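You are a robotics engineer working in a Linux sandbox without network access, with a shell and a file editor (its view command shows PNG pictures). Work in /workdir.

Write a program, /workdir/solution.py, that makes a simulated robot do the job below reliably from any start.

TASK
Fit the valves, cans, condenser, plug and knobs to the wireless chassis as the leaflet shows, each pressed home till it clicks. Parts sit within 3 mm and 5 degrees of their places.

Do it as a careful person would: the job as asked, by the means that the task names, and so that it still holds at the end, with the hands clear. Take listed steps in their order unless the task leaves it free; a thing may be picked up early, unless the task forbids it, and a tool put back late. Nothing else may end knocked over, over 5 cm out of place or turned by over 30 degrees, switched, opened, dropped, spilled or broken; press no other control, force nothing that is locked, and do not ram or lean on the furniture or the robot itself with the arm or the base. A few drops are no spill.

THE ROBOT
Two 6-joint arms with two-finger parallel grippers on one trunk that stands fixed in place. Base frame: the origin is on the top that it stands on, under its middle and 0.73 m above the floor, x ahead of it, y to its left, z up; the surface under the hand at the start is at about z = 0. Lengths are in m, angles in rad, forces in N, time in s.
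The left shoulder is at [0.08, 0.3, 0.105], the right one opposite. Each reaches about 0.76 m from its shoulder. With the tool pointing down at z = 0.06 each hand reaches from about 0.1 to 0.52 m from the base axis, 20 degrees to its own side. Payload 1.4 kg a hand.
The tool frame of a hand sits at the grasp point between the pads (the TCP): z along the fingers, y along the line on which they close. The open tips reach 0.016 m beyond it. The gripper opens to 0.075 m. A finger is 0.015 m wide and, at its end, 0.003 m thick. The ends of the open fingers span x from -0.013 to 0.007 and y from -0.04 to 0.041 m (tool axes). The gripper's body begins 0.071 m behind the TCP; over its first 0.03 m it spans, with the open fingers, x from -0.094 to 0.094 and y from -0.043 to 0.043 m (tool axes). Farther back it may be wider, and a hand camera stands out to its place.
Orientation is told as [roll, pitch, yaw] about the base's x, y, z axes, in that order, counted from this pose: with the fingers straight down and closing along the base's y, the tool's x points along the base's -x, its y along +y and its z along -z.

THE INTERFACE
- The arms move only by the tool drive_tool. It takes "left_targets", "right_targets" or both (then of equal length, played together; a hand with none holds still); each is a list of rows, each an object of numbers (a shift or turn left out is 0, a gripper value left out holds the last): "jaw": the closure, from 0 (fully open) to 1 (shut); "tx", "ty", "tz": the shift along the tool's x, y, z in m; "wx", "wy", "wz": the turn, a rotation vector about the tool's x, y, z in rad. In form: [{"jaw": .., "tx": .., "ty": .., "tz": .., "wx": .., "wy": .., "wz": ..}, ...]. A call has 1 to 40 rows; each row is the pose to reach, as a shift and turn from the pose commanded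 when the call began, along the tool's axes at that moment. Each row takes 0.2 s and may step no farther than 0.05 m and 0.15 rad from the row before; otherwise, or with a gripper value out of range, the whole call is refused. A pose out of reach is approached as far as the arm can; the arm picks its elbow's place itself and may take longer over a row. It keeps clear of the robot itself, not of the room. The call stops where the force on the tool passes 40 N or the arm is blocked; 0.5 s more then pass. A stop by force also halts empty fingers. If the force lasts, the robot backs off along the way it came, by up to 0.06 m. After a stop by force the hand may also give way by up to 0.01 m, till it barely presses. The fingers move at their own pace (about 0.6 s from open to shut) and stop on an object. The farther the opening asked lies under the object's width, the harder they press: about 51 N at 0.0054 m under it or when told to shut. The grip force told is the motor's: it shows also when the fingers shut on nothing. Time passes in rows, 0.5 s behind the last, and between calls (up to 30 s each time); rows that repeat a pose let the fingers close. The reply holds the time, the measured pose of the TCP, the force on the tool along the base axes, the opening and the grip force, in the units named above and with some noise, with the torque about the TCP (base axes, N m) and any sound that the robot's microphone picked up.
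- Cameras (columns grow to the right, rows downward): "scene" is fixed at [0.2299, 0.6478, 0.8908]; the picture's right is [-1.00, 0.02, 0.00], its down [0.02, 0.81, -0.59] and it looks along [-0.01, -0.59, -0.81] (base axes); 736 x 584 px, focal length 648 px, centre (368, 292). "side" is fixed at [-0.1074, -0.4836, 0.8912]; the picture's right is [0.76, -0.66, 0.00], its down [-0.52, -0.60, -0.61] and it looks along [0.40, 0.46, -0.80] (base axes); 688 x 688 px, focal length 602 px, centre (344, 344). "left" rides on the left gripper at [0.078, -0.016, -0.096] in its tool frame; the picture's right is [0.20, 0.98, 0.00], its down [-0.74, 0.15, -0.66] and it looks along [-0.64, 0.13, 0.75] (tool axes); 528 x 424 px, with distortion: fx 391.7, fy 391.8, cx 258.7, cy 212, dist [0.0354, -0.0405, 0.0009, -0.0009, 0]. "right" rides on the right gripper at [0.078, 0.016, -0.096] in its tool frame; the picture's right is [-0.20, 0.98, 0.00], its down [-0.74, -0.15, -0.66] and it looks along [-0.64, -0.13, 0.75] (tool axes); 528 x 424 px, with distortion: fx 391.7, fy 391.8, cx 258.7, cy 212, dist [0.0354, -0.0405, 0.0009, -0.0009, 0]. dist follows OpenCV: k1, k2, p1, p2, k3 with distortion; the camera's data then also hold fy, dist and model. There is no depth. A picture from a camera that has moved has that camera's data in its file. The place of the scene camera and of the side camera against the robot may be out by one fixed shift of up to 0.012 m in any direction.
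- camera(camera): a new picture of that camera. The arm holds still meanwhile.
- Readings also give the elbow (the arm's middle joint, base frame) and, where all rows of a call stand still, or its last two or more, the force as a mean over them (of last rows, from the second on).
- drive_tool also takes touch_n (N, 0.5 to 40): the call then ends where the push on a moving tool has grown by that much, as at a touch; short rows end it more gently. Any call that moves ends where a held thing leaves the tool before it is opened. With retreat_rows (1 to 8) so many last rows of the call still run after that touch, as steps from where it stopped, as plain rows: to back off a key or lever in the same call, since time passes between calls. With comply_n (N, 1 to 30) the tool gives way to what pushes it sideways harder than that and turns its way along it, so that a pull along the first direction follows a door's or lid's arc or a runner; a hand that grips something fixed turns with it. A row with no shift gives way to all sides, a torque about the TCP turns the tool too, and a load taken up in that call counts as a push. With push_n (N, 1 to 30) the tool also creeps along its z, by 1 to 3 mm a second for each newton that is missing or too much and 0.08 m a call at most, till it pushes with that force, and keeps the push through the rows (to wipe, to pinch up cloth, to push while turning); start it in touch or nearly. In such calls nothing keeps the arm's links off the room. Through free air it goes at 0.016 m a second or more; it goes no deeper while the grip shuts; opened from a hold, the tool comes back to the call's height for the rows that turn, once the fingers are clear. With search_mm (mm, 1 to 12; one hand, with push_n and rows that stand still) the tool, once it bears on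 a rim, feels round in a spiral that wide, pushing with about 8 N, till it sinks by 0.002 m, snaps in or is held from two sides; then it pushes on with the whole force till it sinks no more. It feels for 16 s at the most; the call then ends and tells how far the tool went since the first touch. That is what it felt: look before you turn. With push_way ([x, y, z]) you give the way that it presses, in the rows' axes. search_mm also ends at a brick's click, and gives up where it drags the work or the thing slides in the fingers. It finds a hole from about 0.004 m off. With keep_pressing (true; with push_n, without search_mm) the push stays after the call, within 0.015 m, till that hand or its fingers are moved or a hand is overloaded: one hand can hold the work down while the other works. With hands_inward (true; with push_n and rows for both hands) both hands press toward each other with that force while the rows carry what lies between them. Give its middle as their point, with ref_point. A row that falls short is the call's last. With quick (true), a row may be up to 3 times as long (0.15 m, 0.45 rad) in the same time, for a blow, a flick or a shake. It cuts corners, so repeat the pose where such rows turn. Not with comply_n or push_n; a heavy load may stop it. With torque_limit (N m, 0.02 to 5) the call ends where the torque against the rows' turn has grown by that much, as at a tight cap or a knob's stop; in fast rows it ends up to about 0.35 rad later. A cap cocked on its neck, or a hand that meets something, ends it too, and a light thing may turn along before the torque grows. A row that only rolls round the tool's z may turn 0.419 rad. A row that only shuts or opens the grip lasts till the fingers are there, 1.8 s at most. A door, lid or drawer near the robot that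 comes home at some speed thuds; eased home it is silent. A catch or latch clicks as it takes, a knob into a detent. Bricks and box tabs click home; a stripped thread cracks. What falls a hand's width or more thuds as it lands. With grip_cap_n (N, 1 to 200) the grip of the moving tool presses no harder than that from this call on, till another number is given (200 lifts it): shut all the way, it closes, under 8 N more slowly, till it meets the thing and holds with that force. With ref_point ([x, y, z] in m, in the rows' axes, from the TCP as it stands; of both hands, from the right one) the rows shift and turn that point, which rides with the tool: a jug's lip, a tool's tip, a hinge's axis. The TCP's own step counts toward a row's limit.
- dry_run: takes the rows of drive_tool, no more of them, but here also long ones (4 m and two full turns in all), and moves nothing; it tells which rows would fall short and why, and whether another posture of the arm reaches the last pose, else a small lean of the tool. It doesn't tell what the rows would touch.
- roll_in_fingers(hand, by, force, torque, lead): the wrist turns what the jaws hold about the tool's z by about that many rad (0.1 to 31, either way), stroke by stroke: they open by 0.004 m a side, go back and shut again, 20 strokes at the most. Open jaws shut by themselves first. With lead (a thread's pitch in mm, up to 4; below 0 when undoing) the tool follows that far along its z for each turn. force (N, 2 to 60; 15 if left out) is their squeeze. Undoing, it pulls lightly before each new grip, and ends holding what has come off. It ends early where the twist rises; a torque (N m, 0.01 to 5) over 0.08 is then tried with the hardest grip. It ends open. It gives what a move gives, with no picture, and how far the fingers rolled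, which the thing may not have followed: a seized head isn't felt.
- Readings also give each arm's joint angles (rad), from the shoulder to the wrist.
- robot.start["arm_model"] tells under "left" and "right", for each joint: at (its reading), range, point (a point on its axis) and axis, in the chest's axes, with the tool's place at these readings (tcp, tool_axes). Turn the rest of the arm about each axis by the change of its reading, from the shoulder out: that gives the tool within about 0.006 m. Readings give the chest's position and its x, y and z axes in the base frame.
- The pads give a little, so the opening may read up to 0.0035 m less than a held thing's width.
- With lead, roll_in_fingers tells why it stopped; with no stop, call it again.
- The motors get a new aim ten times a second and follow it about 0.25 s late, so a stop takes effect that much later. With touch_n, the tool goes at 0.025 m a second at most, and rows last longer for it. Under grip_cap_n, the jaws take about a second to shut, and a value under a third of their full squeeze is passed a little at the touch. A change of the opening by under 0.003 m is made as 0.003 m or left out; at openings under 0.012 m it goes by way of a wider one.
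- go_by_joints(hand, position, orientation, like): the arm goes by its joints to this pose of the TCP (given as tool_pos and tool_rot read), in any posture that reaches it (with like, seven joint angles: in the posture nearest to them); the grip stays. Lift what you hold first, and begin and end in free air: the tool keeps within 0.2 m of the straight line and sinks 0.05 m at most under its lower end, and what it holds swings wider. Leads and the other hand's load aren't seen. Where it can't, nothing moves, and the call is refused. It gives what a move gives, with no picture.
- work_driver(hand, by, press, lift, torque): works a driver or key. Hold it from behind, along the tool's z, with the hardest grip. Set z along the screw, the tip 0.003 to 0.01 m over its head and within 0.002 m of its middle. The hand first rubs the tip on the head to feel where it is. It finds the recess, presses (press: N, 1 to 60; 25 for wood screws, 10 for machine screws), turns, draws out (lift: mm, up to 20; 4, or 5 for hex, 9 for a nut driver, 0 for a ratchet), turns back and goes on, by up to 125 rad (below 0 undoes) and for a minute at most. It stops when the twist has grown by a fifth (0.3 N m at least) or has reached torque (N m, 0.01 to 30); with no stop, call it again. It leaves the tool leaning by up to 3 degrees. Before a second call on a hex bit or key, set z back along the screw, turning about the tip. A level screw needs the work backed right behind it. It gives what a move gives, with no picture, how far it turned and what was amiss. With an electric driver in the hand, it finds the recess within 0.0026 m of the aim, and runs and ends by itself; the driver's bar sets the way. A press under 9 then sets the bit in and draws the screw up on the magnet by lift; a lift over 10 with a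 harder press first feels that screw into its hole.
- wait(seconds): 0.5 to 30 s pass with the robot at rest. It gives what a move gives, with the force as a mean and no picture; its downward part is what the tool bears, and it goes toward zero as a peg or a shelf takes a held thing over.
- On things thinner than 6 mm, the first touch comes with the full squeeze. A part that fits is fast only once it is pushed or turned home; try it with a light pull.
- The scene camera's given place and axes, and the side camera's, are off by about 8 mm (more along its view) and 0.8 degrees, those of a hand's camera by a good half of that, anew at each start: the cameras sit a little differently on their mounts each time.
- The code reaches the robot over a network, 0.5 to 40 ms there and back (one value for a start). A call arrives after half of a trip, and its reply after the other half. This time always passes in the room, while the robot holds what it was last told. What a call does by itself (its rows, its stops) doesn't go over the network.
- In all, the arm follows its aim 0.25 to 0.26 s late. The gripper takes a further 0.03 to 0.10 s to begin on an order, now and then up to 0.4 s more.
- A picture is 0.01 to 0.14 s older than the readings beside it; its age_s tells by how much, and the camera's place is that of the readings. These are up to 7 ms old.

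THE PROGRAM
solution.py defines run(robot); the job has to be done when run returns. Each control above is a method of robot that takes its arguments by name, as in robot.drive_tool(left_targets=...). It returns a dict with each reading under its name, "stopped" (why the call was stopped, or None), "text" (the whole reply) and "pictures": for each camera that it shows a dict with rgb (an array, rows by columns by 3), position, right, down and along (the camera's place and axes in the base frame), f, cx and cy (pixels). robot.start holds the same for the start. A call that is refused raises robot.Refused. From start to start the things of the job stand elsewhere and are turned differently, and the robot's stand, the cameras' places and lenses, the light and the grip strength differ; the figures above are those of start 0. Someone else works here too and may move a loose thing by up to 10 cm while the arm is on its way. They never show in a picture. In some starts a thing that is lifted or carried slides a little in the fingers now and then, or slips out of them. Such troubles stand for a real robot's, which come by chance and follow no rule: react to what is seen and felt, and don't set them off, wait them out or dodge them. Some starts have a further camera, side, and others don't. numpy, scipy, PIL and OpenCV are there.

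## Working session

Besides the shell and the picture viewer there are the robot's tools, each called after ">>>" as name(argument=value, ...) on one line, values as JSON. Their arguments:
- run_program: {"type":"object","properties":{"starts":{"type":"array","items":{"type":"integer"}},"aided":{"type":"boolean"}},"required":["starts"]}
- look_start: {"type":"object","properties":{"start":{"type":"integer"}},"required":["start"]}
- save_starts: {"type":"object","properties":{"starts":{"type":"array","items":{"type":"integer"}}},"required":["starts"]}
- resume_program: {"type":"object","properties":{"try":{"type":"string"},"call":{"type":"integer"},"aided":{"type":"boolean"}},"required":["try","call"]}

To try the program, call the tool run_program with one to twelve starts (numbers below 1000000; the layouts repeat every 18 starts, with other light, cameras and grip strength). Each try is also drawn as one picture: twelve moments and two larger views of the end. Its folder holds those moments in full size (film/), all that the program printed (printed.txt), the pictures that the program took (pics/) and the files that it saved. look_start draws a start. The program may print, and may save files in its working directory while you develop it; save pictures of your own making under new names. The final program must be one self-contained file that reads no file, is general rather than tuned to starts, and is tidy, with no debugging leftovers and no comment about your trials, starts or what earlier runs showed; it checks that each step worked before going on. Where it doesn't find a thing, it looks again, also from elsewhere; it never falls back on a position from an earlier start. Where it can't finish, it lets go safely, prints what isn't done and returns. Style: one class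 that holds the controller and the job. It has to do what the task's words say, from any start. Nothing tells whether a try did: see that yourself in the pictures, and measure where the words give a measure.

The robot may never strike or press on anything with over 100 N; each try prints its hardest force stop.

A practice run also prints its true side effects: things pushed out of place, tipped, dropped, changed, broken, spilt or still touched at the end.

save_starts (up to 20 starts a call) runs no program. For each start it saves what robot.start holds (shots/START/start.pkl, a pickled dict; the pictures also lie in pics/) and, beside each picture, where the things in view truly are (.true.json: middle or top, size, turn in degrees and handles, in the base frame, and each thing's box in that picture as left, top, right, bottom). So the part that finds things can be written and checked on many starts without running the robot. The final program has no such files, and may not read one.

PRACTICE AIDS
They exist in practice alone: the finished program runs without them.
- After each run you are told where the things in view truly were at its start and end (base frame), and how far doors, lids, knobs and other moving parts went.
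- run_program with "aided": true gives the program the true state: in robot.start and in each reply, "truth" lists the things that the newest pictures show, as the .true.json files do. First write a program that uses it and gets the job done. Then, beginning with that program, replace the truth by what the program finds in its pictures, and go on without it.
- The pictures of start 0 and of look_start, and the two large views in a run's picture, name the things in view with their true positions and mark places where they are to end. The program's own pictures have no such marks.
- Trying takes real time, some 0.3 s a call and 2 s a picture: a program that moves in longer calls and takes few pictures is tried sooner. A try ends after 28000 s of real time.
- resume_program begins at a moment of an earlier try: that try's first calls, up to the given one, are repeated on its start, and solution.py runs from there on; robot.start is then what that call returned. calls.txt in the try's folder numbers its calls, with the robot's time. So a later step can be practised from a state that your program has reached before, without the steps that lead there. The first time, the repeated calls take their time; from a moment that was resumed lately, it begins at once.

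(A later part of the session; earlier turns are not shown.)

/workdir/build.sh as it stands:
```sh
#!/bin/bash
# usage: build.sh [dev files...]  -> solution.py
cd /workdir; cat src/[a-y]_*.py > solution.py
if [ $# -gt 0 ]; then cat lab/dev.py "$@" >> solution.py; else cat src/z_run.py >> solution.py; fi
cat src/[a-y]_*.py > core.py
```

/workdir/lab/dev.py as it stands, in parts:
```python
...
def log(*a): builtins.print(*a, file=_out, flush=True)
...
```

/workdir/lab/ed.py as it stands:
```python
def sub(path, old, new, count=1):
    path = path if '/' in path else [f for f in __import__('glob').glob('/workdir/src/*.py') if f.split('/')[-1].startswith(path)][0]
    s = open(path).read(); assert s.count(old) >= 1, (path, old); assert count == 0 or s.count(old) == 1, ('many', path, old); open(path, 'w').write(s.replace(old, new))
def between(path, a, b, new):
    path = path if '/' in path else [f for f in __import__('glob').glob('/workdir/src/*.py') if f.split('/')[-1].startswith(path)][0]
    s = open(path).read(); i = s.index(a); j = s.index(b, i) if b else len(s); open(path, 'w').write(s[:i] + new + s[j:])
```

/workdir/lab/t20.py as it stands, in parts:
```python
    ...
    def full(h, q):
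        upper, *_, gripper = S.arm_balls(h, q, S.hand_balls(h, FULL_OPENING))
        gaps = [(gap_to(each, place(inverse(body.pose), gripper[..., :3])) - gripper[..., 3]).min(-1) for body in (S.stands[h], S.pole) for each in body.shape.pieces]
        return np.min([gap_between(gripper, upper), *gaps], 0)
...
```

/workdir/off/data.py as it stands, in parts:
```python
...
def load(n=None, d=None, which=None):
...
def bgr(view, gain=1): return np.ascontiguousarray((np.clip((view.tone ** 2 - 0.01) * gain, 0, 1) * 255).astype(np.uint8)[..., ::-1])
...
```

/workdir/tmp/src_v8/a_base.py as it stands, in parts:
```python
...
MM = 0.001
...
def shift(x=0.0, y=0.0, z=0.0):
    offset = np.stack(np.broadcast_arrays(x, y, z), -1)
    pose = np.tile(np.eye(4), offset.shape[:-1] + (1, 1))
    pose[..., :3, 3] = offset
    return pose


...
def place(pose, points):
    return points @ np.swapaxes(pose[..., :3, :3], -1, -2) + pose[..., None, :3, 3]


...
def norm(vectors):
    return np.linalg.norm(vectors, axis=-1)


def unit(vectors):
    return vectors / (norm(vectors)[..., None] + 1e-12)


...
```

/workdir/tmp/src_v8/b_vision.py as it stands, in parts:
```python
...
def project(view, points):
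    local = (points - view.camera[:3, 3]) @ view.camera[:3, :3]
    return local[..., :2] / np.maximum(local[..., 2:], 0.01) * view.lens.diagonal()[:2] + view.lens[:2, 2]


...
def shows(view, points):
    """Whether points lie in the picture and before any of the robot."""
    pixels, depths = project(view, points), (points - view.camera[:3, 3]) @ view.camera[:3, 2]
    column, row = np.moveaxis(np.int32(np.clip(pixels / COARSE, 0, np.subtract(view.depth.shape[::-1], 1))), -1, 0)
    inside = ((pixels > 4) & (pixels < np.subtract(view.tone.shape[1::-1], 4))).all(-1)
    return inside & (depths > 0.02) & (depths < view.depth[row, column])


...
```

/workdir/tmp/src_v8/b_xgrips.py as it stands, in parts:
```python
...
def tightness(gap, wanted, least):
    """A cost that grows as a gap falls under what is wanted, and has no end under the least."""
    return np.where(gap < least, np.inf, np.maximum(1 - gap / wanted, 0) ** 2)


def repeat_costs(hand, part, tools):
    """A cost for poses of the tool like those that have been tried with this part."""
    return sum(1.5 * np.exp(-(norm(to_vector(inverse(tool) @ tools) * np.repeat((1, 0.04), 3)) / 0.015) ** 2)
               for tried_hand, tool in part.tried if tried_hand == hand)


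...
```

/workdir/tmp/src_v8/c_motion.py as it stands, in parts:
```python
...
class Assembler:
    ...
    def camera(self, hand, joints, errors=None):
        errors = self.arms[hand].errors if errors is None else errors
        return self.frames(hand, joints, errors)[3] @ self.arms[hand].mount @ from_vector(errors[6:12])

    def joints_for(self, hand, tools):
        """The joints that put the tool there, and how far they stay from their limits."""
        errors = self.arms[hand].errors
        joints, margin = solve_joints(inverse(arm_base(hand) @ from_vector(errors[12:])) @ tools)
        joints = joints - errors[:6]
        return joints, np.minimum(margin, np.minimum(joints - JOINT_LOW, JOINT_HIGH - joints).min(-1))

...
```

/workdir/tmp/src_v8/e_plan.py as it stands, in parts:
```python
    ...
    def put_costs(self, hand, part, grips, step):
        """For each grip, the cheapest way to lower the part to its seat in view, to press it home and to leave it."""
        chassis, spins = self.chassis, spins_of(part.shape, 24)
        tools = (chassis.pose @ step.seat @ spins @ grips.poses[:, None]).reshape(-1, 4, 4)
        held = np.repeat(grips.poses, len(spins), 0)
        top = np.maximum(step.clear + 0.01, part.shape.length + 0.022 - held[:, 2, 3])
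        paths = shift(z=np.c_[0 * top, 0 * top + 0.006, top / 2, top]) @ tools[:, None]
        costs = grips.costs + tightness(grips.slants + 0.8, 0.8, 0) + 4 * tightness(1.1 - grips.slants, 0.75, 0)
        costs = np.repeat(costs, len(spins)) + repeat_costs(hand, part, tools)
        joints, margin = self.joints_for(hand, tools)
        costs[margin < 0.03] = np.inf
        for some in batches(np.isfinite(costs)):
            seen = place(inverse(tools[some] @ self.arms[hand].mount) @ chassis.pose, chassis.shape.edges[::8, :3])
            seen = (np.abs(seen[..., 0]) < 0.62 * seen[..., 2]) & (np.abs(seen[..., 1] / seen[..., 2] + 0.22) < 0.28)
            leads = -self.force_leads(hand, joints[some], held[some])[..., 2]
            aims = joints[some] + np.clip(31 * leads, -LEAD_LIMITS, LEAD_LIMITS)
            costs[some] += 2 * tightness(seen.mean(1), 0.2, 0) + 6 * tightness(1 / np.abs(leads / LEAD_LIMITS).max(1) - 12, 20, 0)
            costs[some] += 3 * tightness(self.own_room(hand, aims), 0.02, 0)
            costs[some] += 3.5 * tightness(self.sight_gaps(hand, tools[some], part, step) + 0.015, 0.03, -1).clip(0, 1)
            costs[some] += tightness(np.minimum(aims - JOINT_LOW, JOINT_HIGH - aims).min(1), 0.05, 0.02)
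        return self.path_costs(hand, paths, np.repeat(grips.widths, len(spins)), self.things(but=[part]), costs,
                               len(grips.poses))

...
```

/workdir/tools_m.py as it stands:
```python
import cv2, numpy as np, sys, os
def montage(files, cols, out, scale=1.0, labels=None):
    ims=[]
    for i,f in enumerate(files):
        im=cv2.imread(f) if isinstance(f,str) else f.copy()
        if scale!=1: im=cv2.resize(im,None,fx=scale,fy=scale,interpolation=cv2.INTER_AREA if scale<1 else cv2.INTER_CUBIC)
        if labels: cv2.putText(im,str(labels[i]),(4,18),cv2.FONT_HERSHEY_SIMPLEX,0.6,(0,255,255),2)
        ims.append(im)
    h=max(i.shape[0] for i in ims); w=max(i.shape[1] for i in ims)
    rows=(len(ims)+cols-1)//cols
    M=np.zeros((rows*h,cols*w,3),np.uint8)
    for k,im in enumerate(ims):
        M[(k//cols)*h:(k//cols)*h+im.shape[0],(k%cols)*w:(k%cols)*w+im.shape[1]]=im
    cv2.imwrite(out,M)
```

```bash
cd /workdir; sed -n 76,332p src/c_motion.py
```

```text
            near = np.flatnonzero((centres[:, 2] < high[2]) & (centres[:, 1] > low[1]) & (centres[:, 1] < high[1]))
            local = place(inverse(thing.pose), centres[near])
            close = gap_to(thing.shape.bounds, local) - radii[near] < gaps[near]
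            near, local = near[close], local[close]
            for each in thing.shape.pieces if len(near) else ():
                gaps[near] = np.minimum(gaps[near], gap_to(each, local) - radii[near])
        return gaps.reshape(balls.shape[:-1]).min(-1)

    def hand_balls(self, hand, opening=None):
        """The gripper in the tool's frame; as it is now, with what it holds, if no opening is given."""
        arm = self.arms[hand]
        balls = [finger_balls(arm.opening if opening is None else opening), palm_balls(hand)]
        if opening is None and arm.part:
            balls.append(place_balls(inverse(arm.grip), part_balls(arm.part.shape)))
        return np.vstack(balls)

    def arm_balls(self, hand, joints, hand_balls):
        return [place_balls(frame, balls) for frame, balls in zip(self.frames(hand, joints), LINK_BALLS + [hand_balls])]

    def own_room(self, hand, joints):
        """The gap between the gripper and the robot's body, less what the robot keeps free, or to a posture that it shuns."""
        upper, *_, gripper = self.arm_balls(hand, joints, self.hand_balls(hand, 0.06))
        gaps = [(gap_to(each, place(inverse(body.pose), gripper[..., :3])) - gripper[..., 3]).min(-1)
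                for body in (self.stands[hand], self.pole) for each in body.shape.pieces]
        gaps += [norm((joints - barred) * JOINT_REACH) for barred in self.arms[hand].barred]
        return np.min([gap_between(gripper, upper[..., :4, :]), *gaps], 0) - 0.005

    def room(self, hand, joints, hand_balls, things, other_joints=None):
        """The least gap that the arm leaves to the things, to itself and to the other arm, for each posture."""
        upper, fore, wrist, gripper = self.arm_balls(hand, joints, hand_balls)
        moving = np.concatenate([upper[..., 4:, :], fore, wrist, gripper], -2)
        gap = self.gap_to_things(moving, things + [self.pole, self.stands[OTHER[hand]]])
        gap = np.min([gap, self.gap_to_things(gripper, [self.stands[hand]]), self.own_room(hand, joints)], 0)
        if other_joints is not None:
            other = np.vstack(self.arm_balls(OTHER[hand], other_joints, self.hand_balls(OTHER[hand])))
            middle = moving[..., :3].mean(-2)
            other = other[cdist(other[:, :3], middle.reshape(-1, 3)).min(1) < 0.45]
            if len(other):
                gap = np.minimum(gap, gap_between(moving, other) - 0.008)
        return gap

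    def free_room(self, hand, joints):
        """Two gaps for the arm as it is now: to all that is known, and to where things may be."""
        gripper = self.hand_balls(hand)
        balls = np.concatenate(self.arm_balls(hand, joints, gripper)[1:], -2)
        gap = self.room(hand, joints, gripper, self.things(), self.arms[OTHER[hand]].joints)
        return np.stack([gap, np.minimum(self.gap_to_clutter(balls), self.gap_to_unseen(balls))], -1)

    def gap_to_unseen(self, balls):
        """The least gap between each set of balls and where the leaflet or a loose part may be, found or moved."""
        x, _, z, radius = np.moveaxis(balls, -1, 0)
        gaps = 0.87 * (0.44 - x) + 0.5 * z if self.fixtures["leaflet"].pose is None else 1 + 0 * z
        for part in self.parts:
            if part.pose is None:
                gaps = np.minimum(gaps, z - 0.1)
            elif not part.hand:
                corners = place(part.pose, part_balls(part.shape)[:, :3])
                beside = norm(balls[..., :2] - corners[:, :2].mean(0)) - 0.14
                gaps = np.minimum(gaps, np.maximum(beside, z - corners[:, 2].max()))
        return (gaps - radius).min(-1)

    def gap_to_clutter(self, balls):
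        """The least gap between each set of balls and whatever else lies on the table."""
        if self.clutter is None:
            return (balls[..., 2] - balls[..., 3]).min(-1) - 0.1
        index = np.clip(np.round((balls[..., :3] - FIRST_CELL) / CELL), 0, np.subtract(CELLS, 1)).astype(int)
        outside = np.maximum(norm(balls[..., :3] - FIRST_CELL - CELL * index) - CELL, 0)
        gaps = self.clutter[tuple(np.moveaxis(index, -1, 0))]
        return (np.where(gaps > 0, np.hypot(gaps, outside), gaps + outside) - balls[..., 3]).min(-1)

    # ---- Moves ----

    def drive(self, hand, aims, opening=None, pace=1.0):
        """Leads the motors through these aims, in rows as short as they need to be."""
        arm, rows = self.arms[hand], []
        for start, end in zip([arm.aim, *aims], aims):
            tools = arm_frames(np.linspace(start, end, 9))[3]
            steps = to_vector(inverse(tools[:-1]) @ tools[1:])
            length = 8 * max(norm(steps[:, :3]).max() / 0.045, norm(steps[:, 3:]).max() / 0.135)
            rows += list(np.linspace(start, end, 2 + int(length / pace))[1:])
        jaw = {} if opening is None else {"jaw": float(np.clip(1 - opening / FULL_OPENING, 0, 1))}
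        for first in range(0, len(rows), 20):
            chunk = np.array(rows[first:first + 20])
            steps = to_vector(inverse(arm_frames(arm.aim)[3]) @ arm_frames(chunk)[3]).tolist()
            targets = [dict(zip(("tx", "ty", "tz", "wx", "wy", "wz"), step), **jaw) for step in steps]
            self.note(self.robot.drive_tool(**{hand + "_targets": targets}))
            arm.aim = chunk[-1]
            short = re.search(r"out of reach.*?row (\d+)", self.reply["text"])
            if short:
                arm.barred.append(chunk[min(int(short[1]), len(chunk)) - 1])
            if self.reply["stopped"] or "out of reach" in self.reply["text"]:
                reason = self.reply["stopped"] or "a pose was out of reach"
                for each in (hand, OTHER[hand]):
                    self.reset_aim(each)
                raise Trouble(reason)
            if arm.part and arm.opening < 0.004:
                raise Trouble(f"the {arm.part.name} slipped out")

    def reset_aim(self, hand):
        """Rows count from the pose last commanded, which a stop leaves unknown; this commands a known one."""
        arm = self.arms[hand]
        arm.aim, arm.aim_known = arm.joints, False
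        pose = arm_base(hand) @ arm_frames(arm.aim)[3]
        try:
            self.note(self.robot.go_by_joints(
                hand=hand, position=pose[:3, 3].tolist(), like=self.reply[hand + "_joint angles"],
                orientation=Rotation.from_matrix(pose[:3, :3] @ DOWN[:3, :3]).as_euler("xyz").tolist()))
            arm.aim_known = not self.reply["stopped"]
        except self.robot.Refused:
            pass

    def route(self, hand, goal, widening=(0.1, 0.15)):
        """Postures that lead to the goal through free air, or None. From tight ends the gaps must widen at that rate."""
        start = self.arms[hand].joints
        tight = self.free_room(hand, np.array([start, goal]))
        nodes, checked = np.array([start, goal]), {}
        for scatter in (0, 0.25, 0.5, 0.8):
            if scatter:
                ends = np.array([start, goal, (start + goal) / 2, rest_posture(hand)])
                extra = np.repeat(ends, 40, 0) + self.random.normal(0, scatter, (160, 6)) * (0.6, 0.6, 0.6, 1, 1, 1)
                rises = shift(*scatter * self.random.uniform((-0.3, -0.3, 0), 0.3, (40, 3)).T)
                extra = np.vstack([extra, solve_joints(rises @ arm_frames(np.repeat(ends[:2], 20, 0))[3])[0]])
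                extra = np.clip(extra, JOINT_LOW + 0.1, JOINT_HIGH - 0.08)
                extra = extra[solve_joints(arm_frames(extra)[3])[1] > 0.05]
                nodes = np.vstack([nodes, extra[self.free_room(hand, extra).min(-1) > 1.5 * BERTH]])
            costs = cdist(nodes * JOINT_REACH, nodes * JOINT_REACH) + 0.02
            for (i, j), clear in checked.items():
                costs[i, j] *= clear
            for _ in range(120):
                before = dijkstra(costs, indices=0, return_predecessors=True)[1]
                if before[1] < 0:
                    break
                chain = [1]
                while chain[0]:
                    chain.insert(0, before[chain[0]])
                for i, j in zip(chain, chain[1:]):
                    if (i, j) not in checked:
                        checked[i, j] = self.is_clear(hand, nodes[i], nodes[j], [start, goal], tight, widening)
                    if not checked[i, j]:
                        costs[i, j] = 0
                        break
                else:
                    return nodes[chain[1:]]
        return None

    def is_clear(self, hand, start, end, ends, tight, widening):
        """Whether a straight way keeps its berth; near ends that have less, it needs no more than they have."""
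        way = np.linspace(start, end, 3 + int(np.abs(end - start) @ JOINT_REACH / 0.02))
        needed = np.minimum(tight, BERTH) - 0.002 + (np.abs(way[:, None] - ends) @ JOINT_REACH)[..., None] * widening
        return bool((self.free_room(hand, way) >= np.minimum(needed.min(1), BERTH)).all())

    def travel(self, hand, goal):
        for widening in ((0.1, 0.15), (0.04, 0.04)):
            route = self.route(hand, goal, widening)
            if route is not None:
                self.follow(hand, route)
                return
        raise Trouble(f"no free way for the {hand} arm")

    def follow(self, hand, route):
        """Goes along a route, easing into each of its postures."""
        arm, aims = self.arms[hand], []
        for start, end in zip([arm.joints, *route], route):
            lead = self.lead(hand, end, np.clip((end - start) / 0.02, -1, 1))
            last = max(0.0, 1 - 0.03 / (np.abs(end - start) @ JOINT_REACH + 1e-9))
            aims += [start + lead, start + last * (end - start) + lead, end + lead, end + lead]
        self.drive(hand, aims, pace=0.8)
        if not arm.aim_known:
            self.reset_aim(hand)

    def way_out(self, hand, tool, ways):
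        """The nearest pose in free air that lies along one of these straight ways from a pose of the tool."""
        lengths = np.arange(0, 0.125, 0.01)
        tools = shift(*np.moveaxis(unit(np.array(ways))[:, None] * lengths[:, None], -1, 0)) @ tool
        joints, margin = self.joints_for(hand, tools)
        room = self.free_room(hand, joints)
        worth = np.minimum(room, BERTH + 0.004) + 2 * np.minimum.accumulate(np.minimum(room, BERTH), 1)
        worth = worth @ (1, 0.15) - 0.01 * lengths
        worth[:, 1:][np.minimum.accumulate(margin[:, 1:], 1) < 0.03] = -np.inf
        return tools.reshape(-1, 4, 4)[worth.argmax()]

    def approach(self, hand, tool, ways):
        """Travels to free air near a pose, then comes in along one of these ways out."""
        self.travel(hand, self.joints_for(hand, self.way_out(hand, tool, ways))[0])
        self.slide(hand, tool)

    def back_out(self, hand):
        """Draws the hand out into free air: at first upward if it holds a part, else backward."""
        back, out = -self.tool(hand)[:3, 2], unit((self.tool(hand) - arm_base(hand))[:3, 3] * (1, 1, 0))
        for ways in ([UP if self.arms[hand].part else back], [UP, UP + back, back, UP + out, 0.3 * UP + out]):
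            self.slide(hand, self.way_out(hand, self.tool(hand), ways))

    def park(self, hand):
        if np.abs(self.arms[hand].joints - rest_posture(hand)).max() > 0.06:
            self.travel(hand, rest_posture(hand))

    def lead(self, hand, joints, ways):
        """How far beyond these joints the motors must aim, for each to get there moving its way."""
        loads = loads_on(joints)
        return ways * (FRICTION + LOAD_FRICTION * np.abs(loads)) * self.arms[hand].friction + 0.0004 * loads

    def force_leads(self, hand, joints, grips):
        """How far beyond these joints the motors must aim, for each newton along x, y and z at a held part's foot."""
        feet = (self.frames(hand, probed(joints))[3] @ inverse(grips)[..., None, :, :])[..., :3, 3]
        return (feet[..., 1:, :] - feet[..., :1, :]) / 1e-5 / STIFFNESS[:, None]

    def press_lead(self, hand, force):
        """The lead that presses the held part down, and as little aside as the wrist's strength allows."""
        leads = self.force_leads(hand, self.arms[hand].joints, self.arms[hand].grip)
        excess = (-force * leads[:, 2] - np.clip(-force * leads[:, 2], -LEAD_LIMITS, LEAD_LIMITS))[3:5]
        return leads @ np.r_[np.clip(np.linalg.pinv(leads[3:5, :2]) @ -excess, -5, 5), -force]

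    def steps_to(self, hand, tool):
        """Joint steps to a near pose. Each joint that moves lands a little off, so no more move than is worth it."""
        arm = self.arms[hand]
        points = self.frames(hand, probed(arm.joints))[3] @ (inverse(arm.grip) if arm.part else np.eye(4))
        slopes = (to_vector(inverse(points[0]) @ points[1:]) / 1e-5 * (1, 1, 0.5, 0.06, 0.06, 0.04)).T
        miss = slopes @ (self.joints_for(hand, tool)[0] - arm.joints - arm.lag)
        steps = JOINT_SETS * (np.linalg.pinv(slopes * JOINT_SETS[:, None]) @ miss)
        return steps[np.argmin(norm(steps @ slopes.T - miss) ** 2 + JOINT_SETS @ (SCATTER * norm(slopes.T)) ** 2)]

    def nudge(self, hand, steps=np.zeros(6), force=0.0):
        """Moves some joints a little and eases the others, pressing the held part down with that force."""
        arm, ways = self.arms[hand], np.sign(steps)
        goal = arm.joints + np.abs(ways) * arm.lag + steps + ways * PLAY
        aim = goal + self.lead(hand, goal, ways) + (self.press_lead(hand, force) if force else 0)
        self.drive(hand, [(arm.aim + aim) / 2, aim, aim], pace=0.4)
        return ways * (goal - arm.joints)

    def settle(self, hand, tool, within=0.001, tries=4, free=True):
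        """Brings the tool, or the foot of the part in it, close to a near pose. In free air it learns the friction."""
        arm = self.arms[hand]
        point = inverse(arm.grip) if arm.part else np.eye(4)
        for _ in range(tries):
            miss, steps = to_vector(inverse(tool @ point) @ self.tool(hand) @ point), self.steps_to(hand, tool)
            if not steps.any() or norm(miss[:3] * (1, 1, 0.6)) < within and norm(miss[3:]) < 18 * within:
                return
            short = self.nudge(hand, steps)
            arm.friction = np.clip(arm.friction + 8 * free * np.clip(short, -0.005, 0.005), 0.4, 2.5)

    def slide(self, hand, tool, step=0.008):
        """Moves the tool along a straight line."""
        start = self.tool(hand)
        way = to_vector(inverse(start) @ tool)
        length = max(norm(way[:3]), 0.15 * norm(way[3:]))
        if length < 0.003:
            return
        joints, margin = self.joints_for(hand, start @ from_vector(np.linspace(0, 1, 2 + int(length / step))[:, None] * way))
        if margin[1:].min() < min(margin[0], 0) - 0.005:
            raise Trouble("a straight move leaves the arm's reach")
        rate = np.clip(np.diff(joints, axis=0) / 0.0007, -1, 1)
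        lead = self.lead(hand, joints[1:], rate) + rate * PLAY
        aims = [joints[0] + lead[0], *(joints[1:] + lead), joints[-1] + lead[-1]]
        self.drive(hand, np.clip(aims, JOINT_LOW - 0.03, JOINT_HIGH + 0.03))

    def set_jaws(self, hand, opening):
        self.drive(hand, [self.arms[hand].aim] * 4, opening)
```

```bash
cd /workdir/off; cat > lb.py <<'E'
from data import *
def rect(S,V,pose,xs,ys,z,k,nb=3):
    X,Y=np.meshgrid(np.arange(*xs,1/k),np.arange(ys[1],ys[0],-1/k)); P=place(pose,np.c_[X.ravel(),Y.ravel(),np.full(X.size,z)]*MM)
    best=np.zeros(X.shape+(3,),np.uint8); score=np.zeros(X.shape)
    cand=[]
    for v in V:
        ok=shows(v,P[::37]); ray=v.camera[:3,3]-P.mean(0); cand.append(ok.mean()*abs(unit(ray)@pose[:3,2])/norm(ray)**0.5)
    for i in np.argsort(cand)[::-1][:nb][::-1]:
        v=V[i]; px=project(v,P).reshape(X.shape+(2,)).astype(np.float32); ok=shows(v,P).reshape(X.shape)
        best[ok]=cv2.remap(bgr(v,1.3),px,None,cv2.INTER_LINEAR)[ok]
    return best
A,B=[],[];names=[]
ds={}
for d in sorted(glob.glob('/workdir/runs/02[4579]*')+glob.glob('/workdir/runs/032*')):
    if os.path.exists(d+'/log.pkl'): ds[int(d.split('start')[-1])%18]=d
for n in sorted(ds):
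    d=ds[n]; S,V=load(d=d,which=range(40))
    A.append(rect(S,V,S.chassis.pose,(-150,150),(-40,20),40,1.6)); names.append(d.split('start')[-1])
    B.append(rect(S,V,S.fixtures['leaflet'].pose@shift(),(-211,211),(0,303),0,0.8))
montage(A,3,'/workdir/tmp/m.png',1,names); montage(B,5,'/workdir/tmp/m2.png',1,names)
E
OMP_NUM_THREADS=1 python3 lb.py
```

```text
(no output)
```

View /workdir/tmp/m.png

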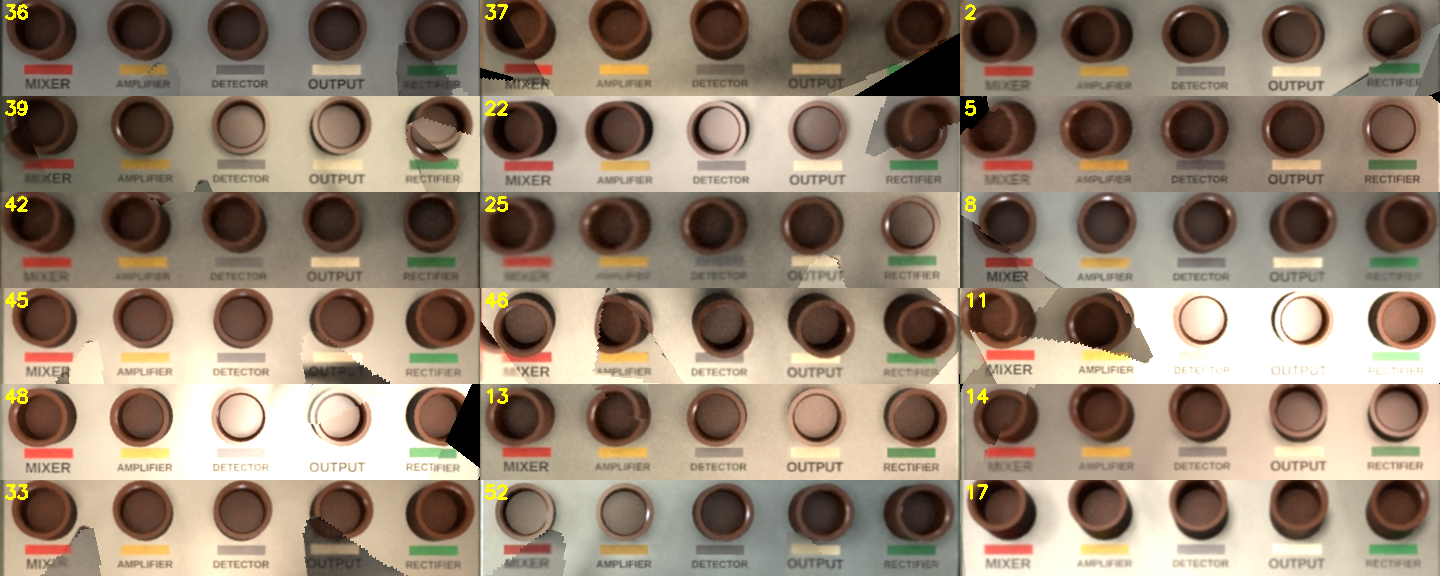

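View /workdir/tmp/m2.png

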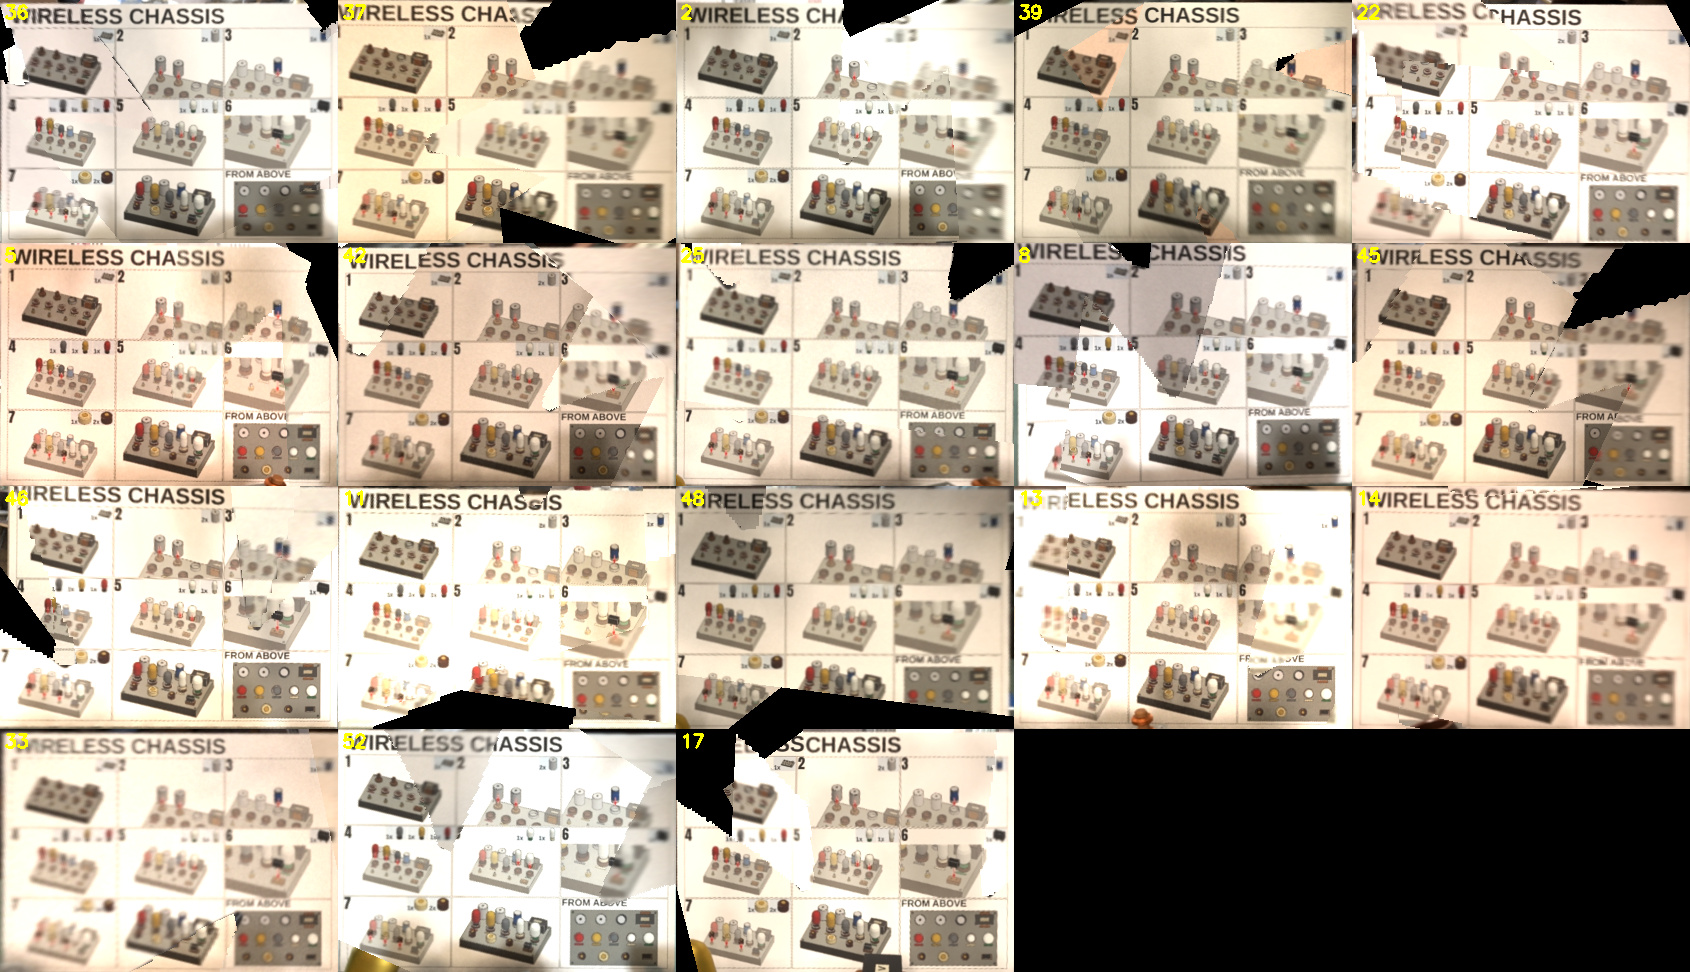

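```bash
cd /workdir; python3 - <<'E'
import sys; sys.path.insert(0,'/workdir/lab')
from ed import *
sub('e_', """        costs = np.repeat(costs, len(spins)) + repeat_costs(hand, part, tools)
        joints, margin = self.joints_for(hand, tools)
""", """        if part.name == "plug":   # its body hides its pins from straight above
            costs += np.minimum(3 * tightness(grips.slants + 0.2, 0.55, -np.inf), 1)
        costs = np.repeat(costs, len(spins)) + repeat_costs(hand, part, tools)
        joints, margin = self.joints_for(hand, tools)
""")
E
./build.sh lab/j1.py; python3 -c "import solution" && rm -f out.txt; cat off/sum.py; grep -n "cream knob" runs/032_start37/out.txt | grep -E "plan|PUT" | cut -c1-150; awk '/PUT_IN cream knob/{f=1} f&&/against/{print} /FINAL cream/{f=0}' runs/032_start37/out.txt | cut -c1-150
```

```text
import sys, re, glob
def num(s): return [float(x) for x in re.findall(r'-?\d+\.?\d*', s)]
verbose = len(sys.argv) > 2
for d in sorted(glob.glob(f'/workdir/runs/{sys.argv[1]}*'), key=lambda d: int(d.split('start')[-1])):
    L = open(d + '/out.txt').read().split('\n'); out = []; cur = None; tr = []
    for i, l in enumerate(L):
        body = re.sub(r'^ *[\d.]+ +\d+ c\d+ +', '', l); t = l.split()[0] if l.split() else ''
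        if body.startswith('plan'): plan = body
        if body.startswith('PUT_IN'):
            w = body.split()[1:]; cur = dict(name=' '.join(w[:len(w) // 2]).replace(' valve', '').replace(' glass', ''), low=-1, F='-', rest=[], t=t, sl=re.search(r'cost (\S+) \((-?\d+)', plan).groups(), h=plan.split(' put')[0].split()[-1][0], fin='FAIL'); out.append(cur)
        if body.startswith('TROUBLE'): tr.append(t + ' ' + re.sub(r'Trouble|\(left hand\)|\(right hand\)|the commanded pose.*one', '', body[8:])[:150]); cur = None
        if body.startswith(('LOSE', 'SET_ASIDE', 'SEEK', 'IN_THE', 'FIND_CH')): tr.append(t + ' ' + body[:40])
        if '!!' in l and 'blocked' not in l and 'limit at 40' not in l and 'left the tool' not in l or 'heard' in l and 'snap' not in l: tr.append(l[:130])
        if 'Traceback' in l: tr.append('CRASH')
        if cur is None: continue
        if body.startswith('LOWER'): cur['low'] += 1
        if body.startswith('SET_UPRIGHT'):
            m = [x for x in L[i:i + 6] if 'against seat' in x]
            if m:
                e = num(m[0].split('against seat')[1].split('mm')[0]); tt = re.search(r"TRUE', \[(.*?)\]", m[0]); cur['rest'].append('%.1f' % e[2] + ('/%.0f' % num(tt.group(1))[2] if tt else ''))
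        if 'heard' in l and 'snap' in l: cur['F'] = (re.search(r'nudge F (\d+)', L[i + 1]) or re.search('(.)', '?')).group(1)
        if body.startswith('STANCE'): est = re.search(r'tilt (\S+)', body).group(1)
        if body.startswith('STANCE') and 'free' in body or body.startswith('FINAL'):
            tt = re.search(r"TRUE', \[(.*?)\], (\d+)", body); cur['fin'] = 'tilt ' + est + ('/%s off %.1f' % (tt.group(2), sum(x * x for x in num(tt.group(1))) ** .5) if tt else ''); cur = None
    print('==', d.split('/')[-1], [l for l in L if ' END ' in l][0].split('{')[0] if any(' END ' in l for l in L) else 'NO END')
    for c in out:
        m = re.search(r'tilt (\S+?)(/(\d+))?( off (\S+))?$', c['fin']); odd = c['fin'] == 'FAIL' or c['low'] > 2 or float(m.group(1)) > 3 or m.group(3) and (int(m.group(3)) > 2 or float(m.group(5)) > 2.3)
        if verbose or odd: print('  %s %s %s c%s s%s rest %s F%s %s' % (c['t'], c['name'], c['h'], *c['sl'], ','.join(c['rest']), c['F'], c['fin']))
    for x in tr: print('  *', x)
    print('  F', ' '.join(c['F'] for c in out), '| lowerings', ''.join(str(c['low']) for c in out))
809:1355.0  1649 c628   plan cream knob right put cost 2.8 (40, 16) w 38.0 None
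823:1387.0  1680 c640   plan cream knob right put cost 2.2 (40, 16) w 38.1 None
824:1387.0  1680 c640   PUT_IN cream knob cream knob
1401.0  1702 c642    part against seat [-1.4 -1.5 36.9 mm | -1.4 -0.2 0.1 deg] ('TRUE', [-0.9, 0.4, 37.0], 1, 0.082, 113)
1407.3  1711 c647     part against seat [0.2 -0.4 19.3 mm | 0.5 0.4 -0.1 deg] ('TRUE', [1.1, 0.4, 19.0], 1, 0.065, 113)
1419.1  1731 c657     part against seat [-4.4 0.7 13.5 mm | 0.0 0.3 -0.1 deg] ('TRUE', [-2.9, 3.3, 13.0], 0, 0.059, 113)
1423.2  1738 c659    part against seat [0.0 0.1 19.5 mm | 6.4 -0.3 -0.7 deg] ('TRUE', [2.1, 2.4, 19.0], 8, 0.062, 113)
1429.7  1749 c664     part against seat [0.6 -0.8 13.9 mm | 0.2 0.5 -0.5 deg] ('TRUE', [3.1, 2.4, 13.0], 1, 0.059, 112)
1432.7  1754 c666    part against seat [2.0 -1.2 16.3 mm | -0.2 -0.2 -0.0 deg] ('TRUE', [4.1, 2.5, 16.0], 1, 0.061, 113)
1443.4  1770 c675     part against seat [0.8 -0.1 13.9 mm | 0.6 -0.2 0.1 deg] ('TRUE', [3.1, 3.4, 13.0], 2, 0.059, 113)
1446.2  1775 c677    part against seat [1.7 -0.8 16.3 mm | -0.6 -0.3 0.0 deg] ('TRUE', [4.1, 2.5, 16.0], 2, 0.061, 113)
1454.6  1789 c684     part against seat [0.1 0.0 14.0 mm | -0.2 0.4 -0.7 deg] ('TRUE', [2.1, 3.4, 13.0], 1, 0.059, 112)
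1457.4  1794 c686    part against seat [-0.2 0.2 18.4 mm | -0.5 -0.3 -0.4 deg] ('TRUE', [2.1, 3.4, 18.0], 1, 0.063, 113)
1468.2  1813 c695     part against seat [-0.5 1.9 14.0 mm | 0.2 0.8 -0.8 deg] ('TRUE', [3.0, 5.4, 13.0], 1, 0.059, 113)
1471.1  1819 c697    part against seat [0.3 -1.6 17.8 mm | -0.4 -0.1 0.0 deg] ('TRUE', [2.1, 1.4, 17.0], 1, 0.062, 113)
1484.1  1841 c708     part against seat [-0.6 -3.8 2.1 mm | -0.5 -0.4 -0.7 deg] ('TRUE', [0.1, 0.4, 1.0], 1, 0.047, 113)
```

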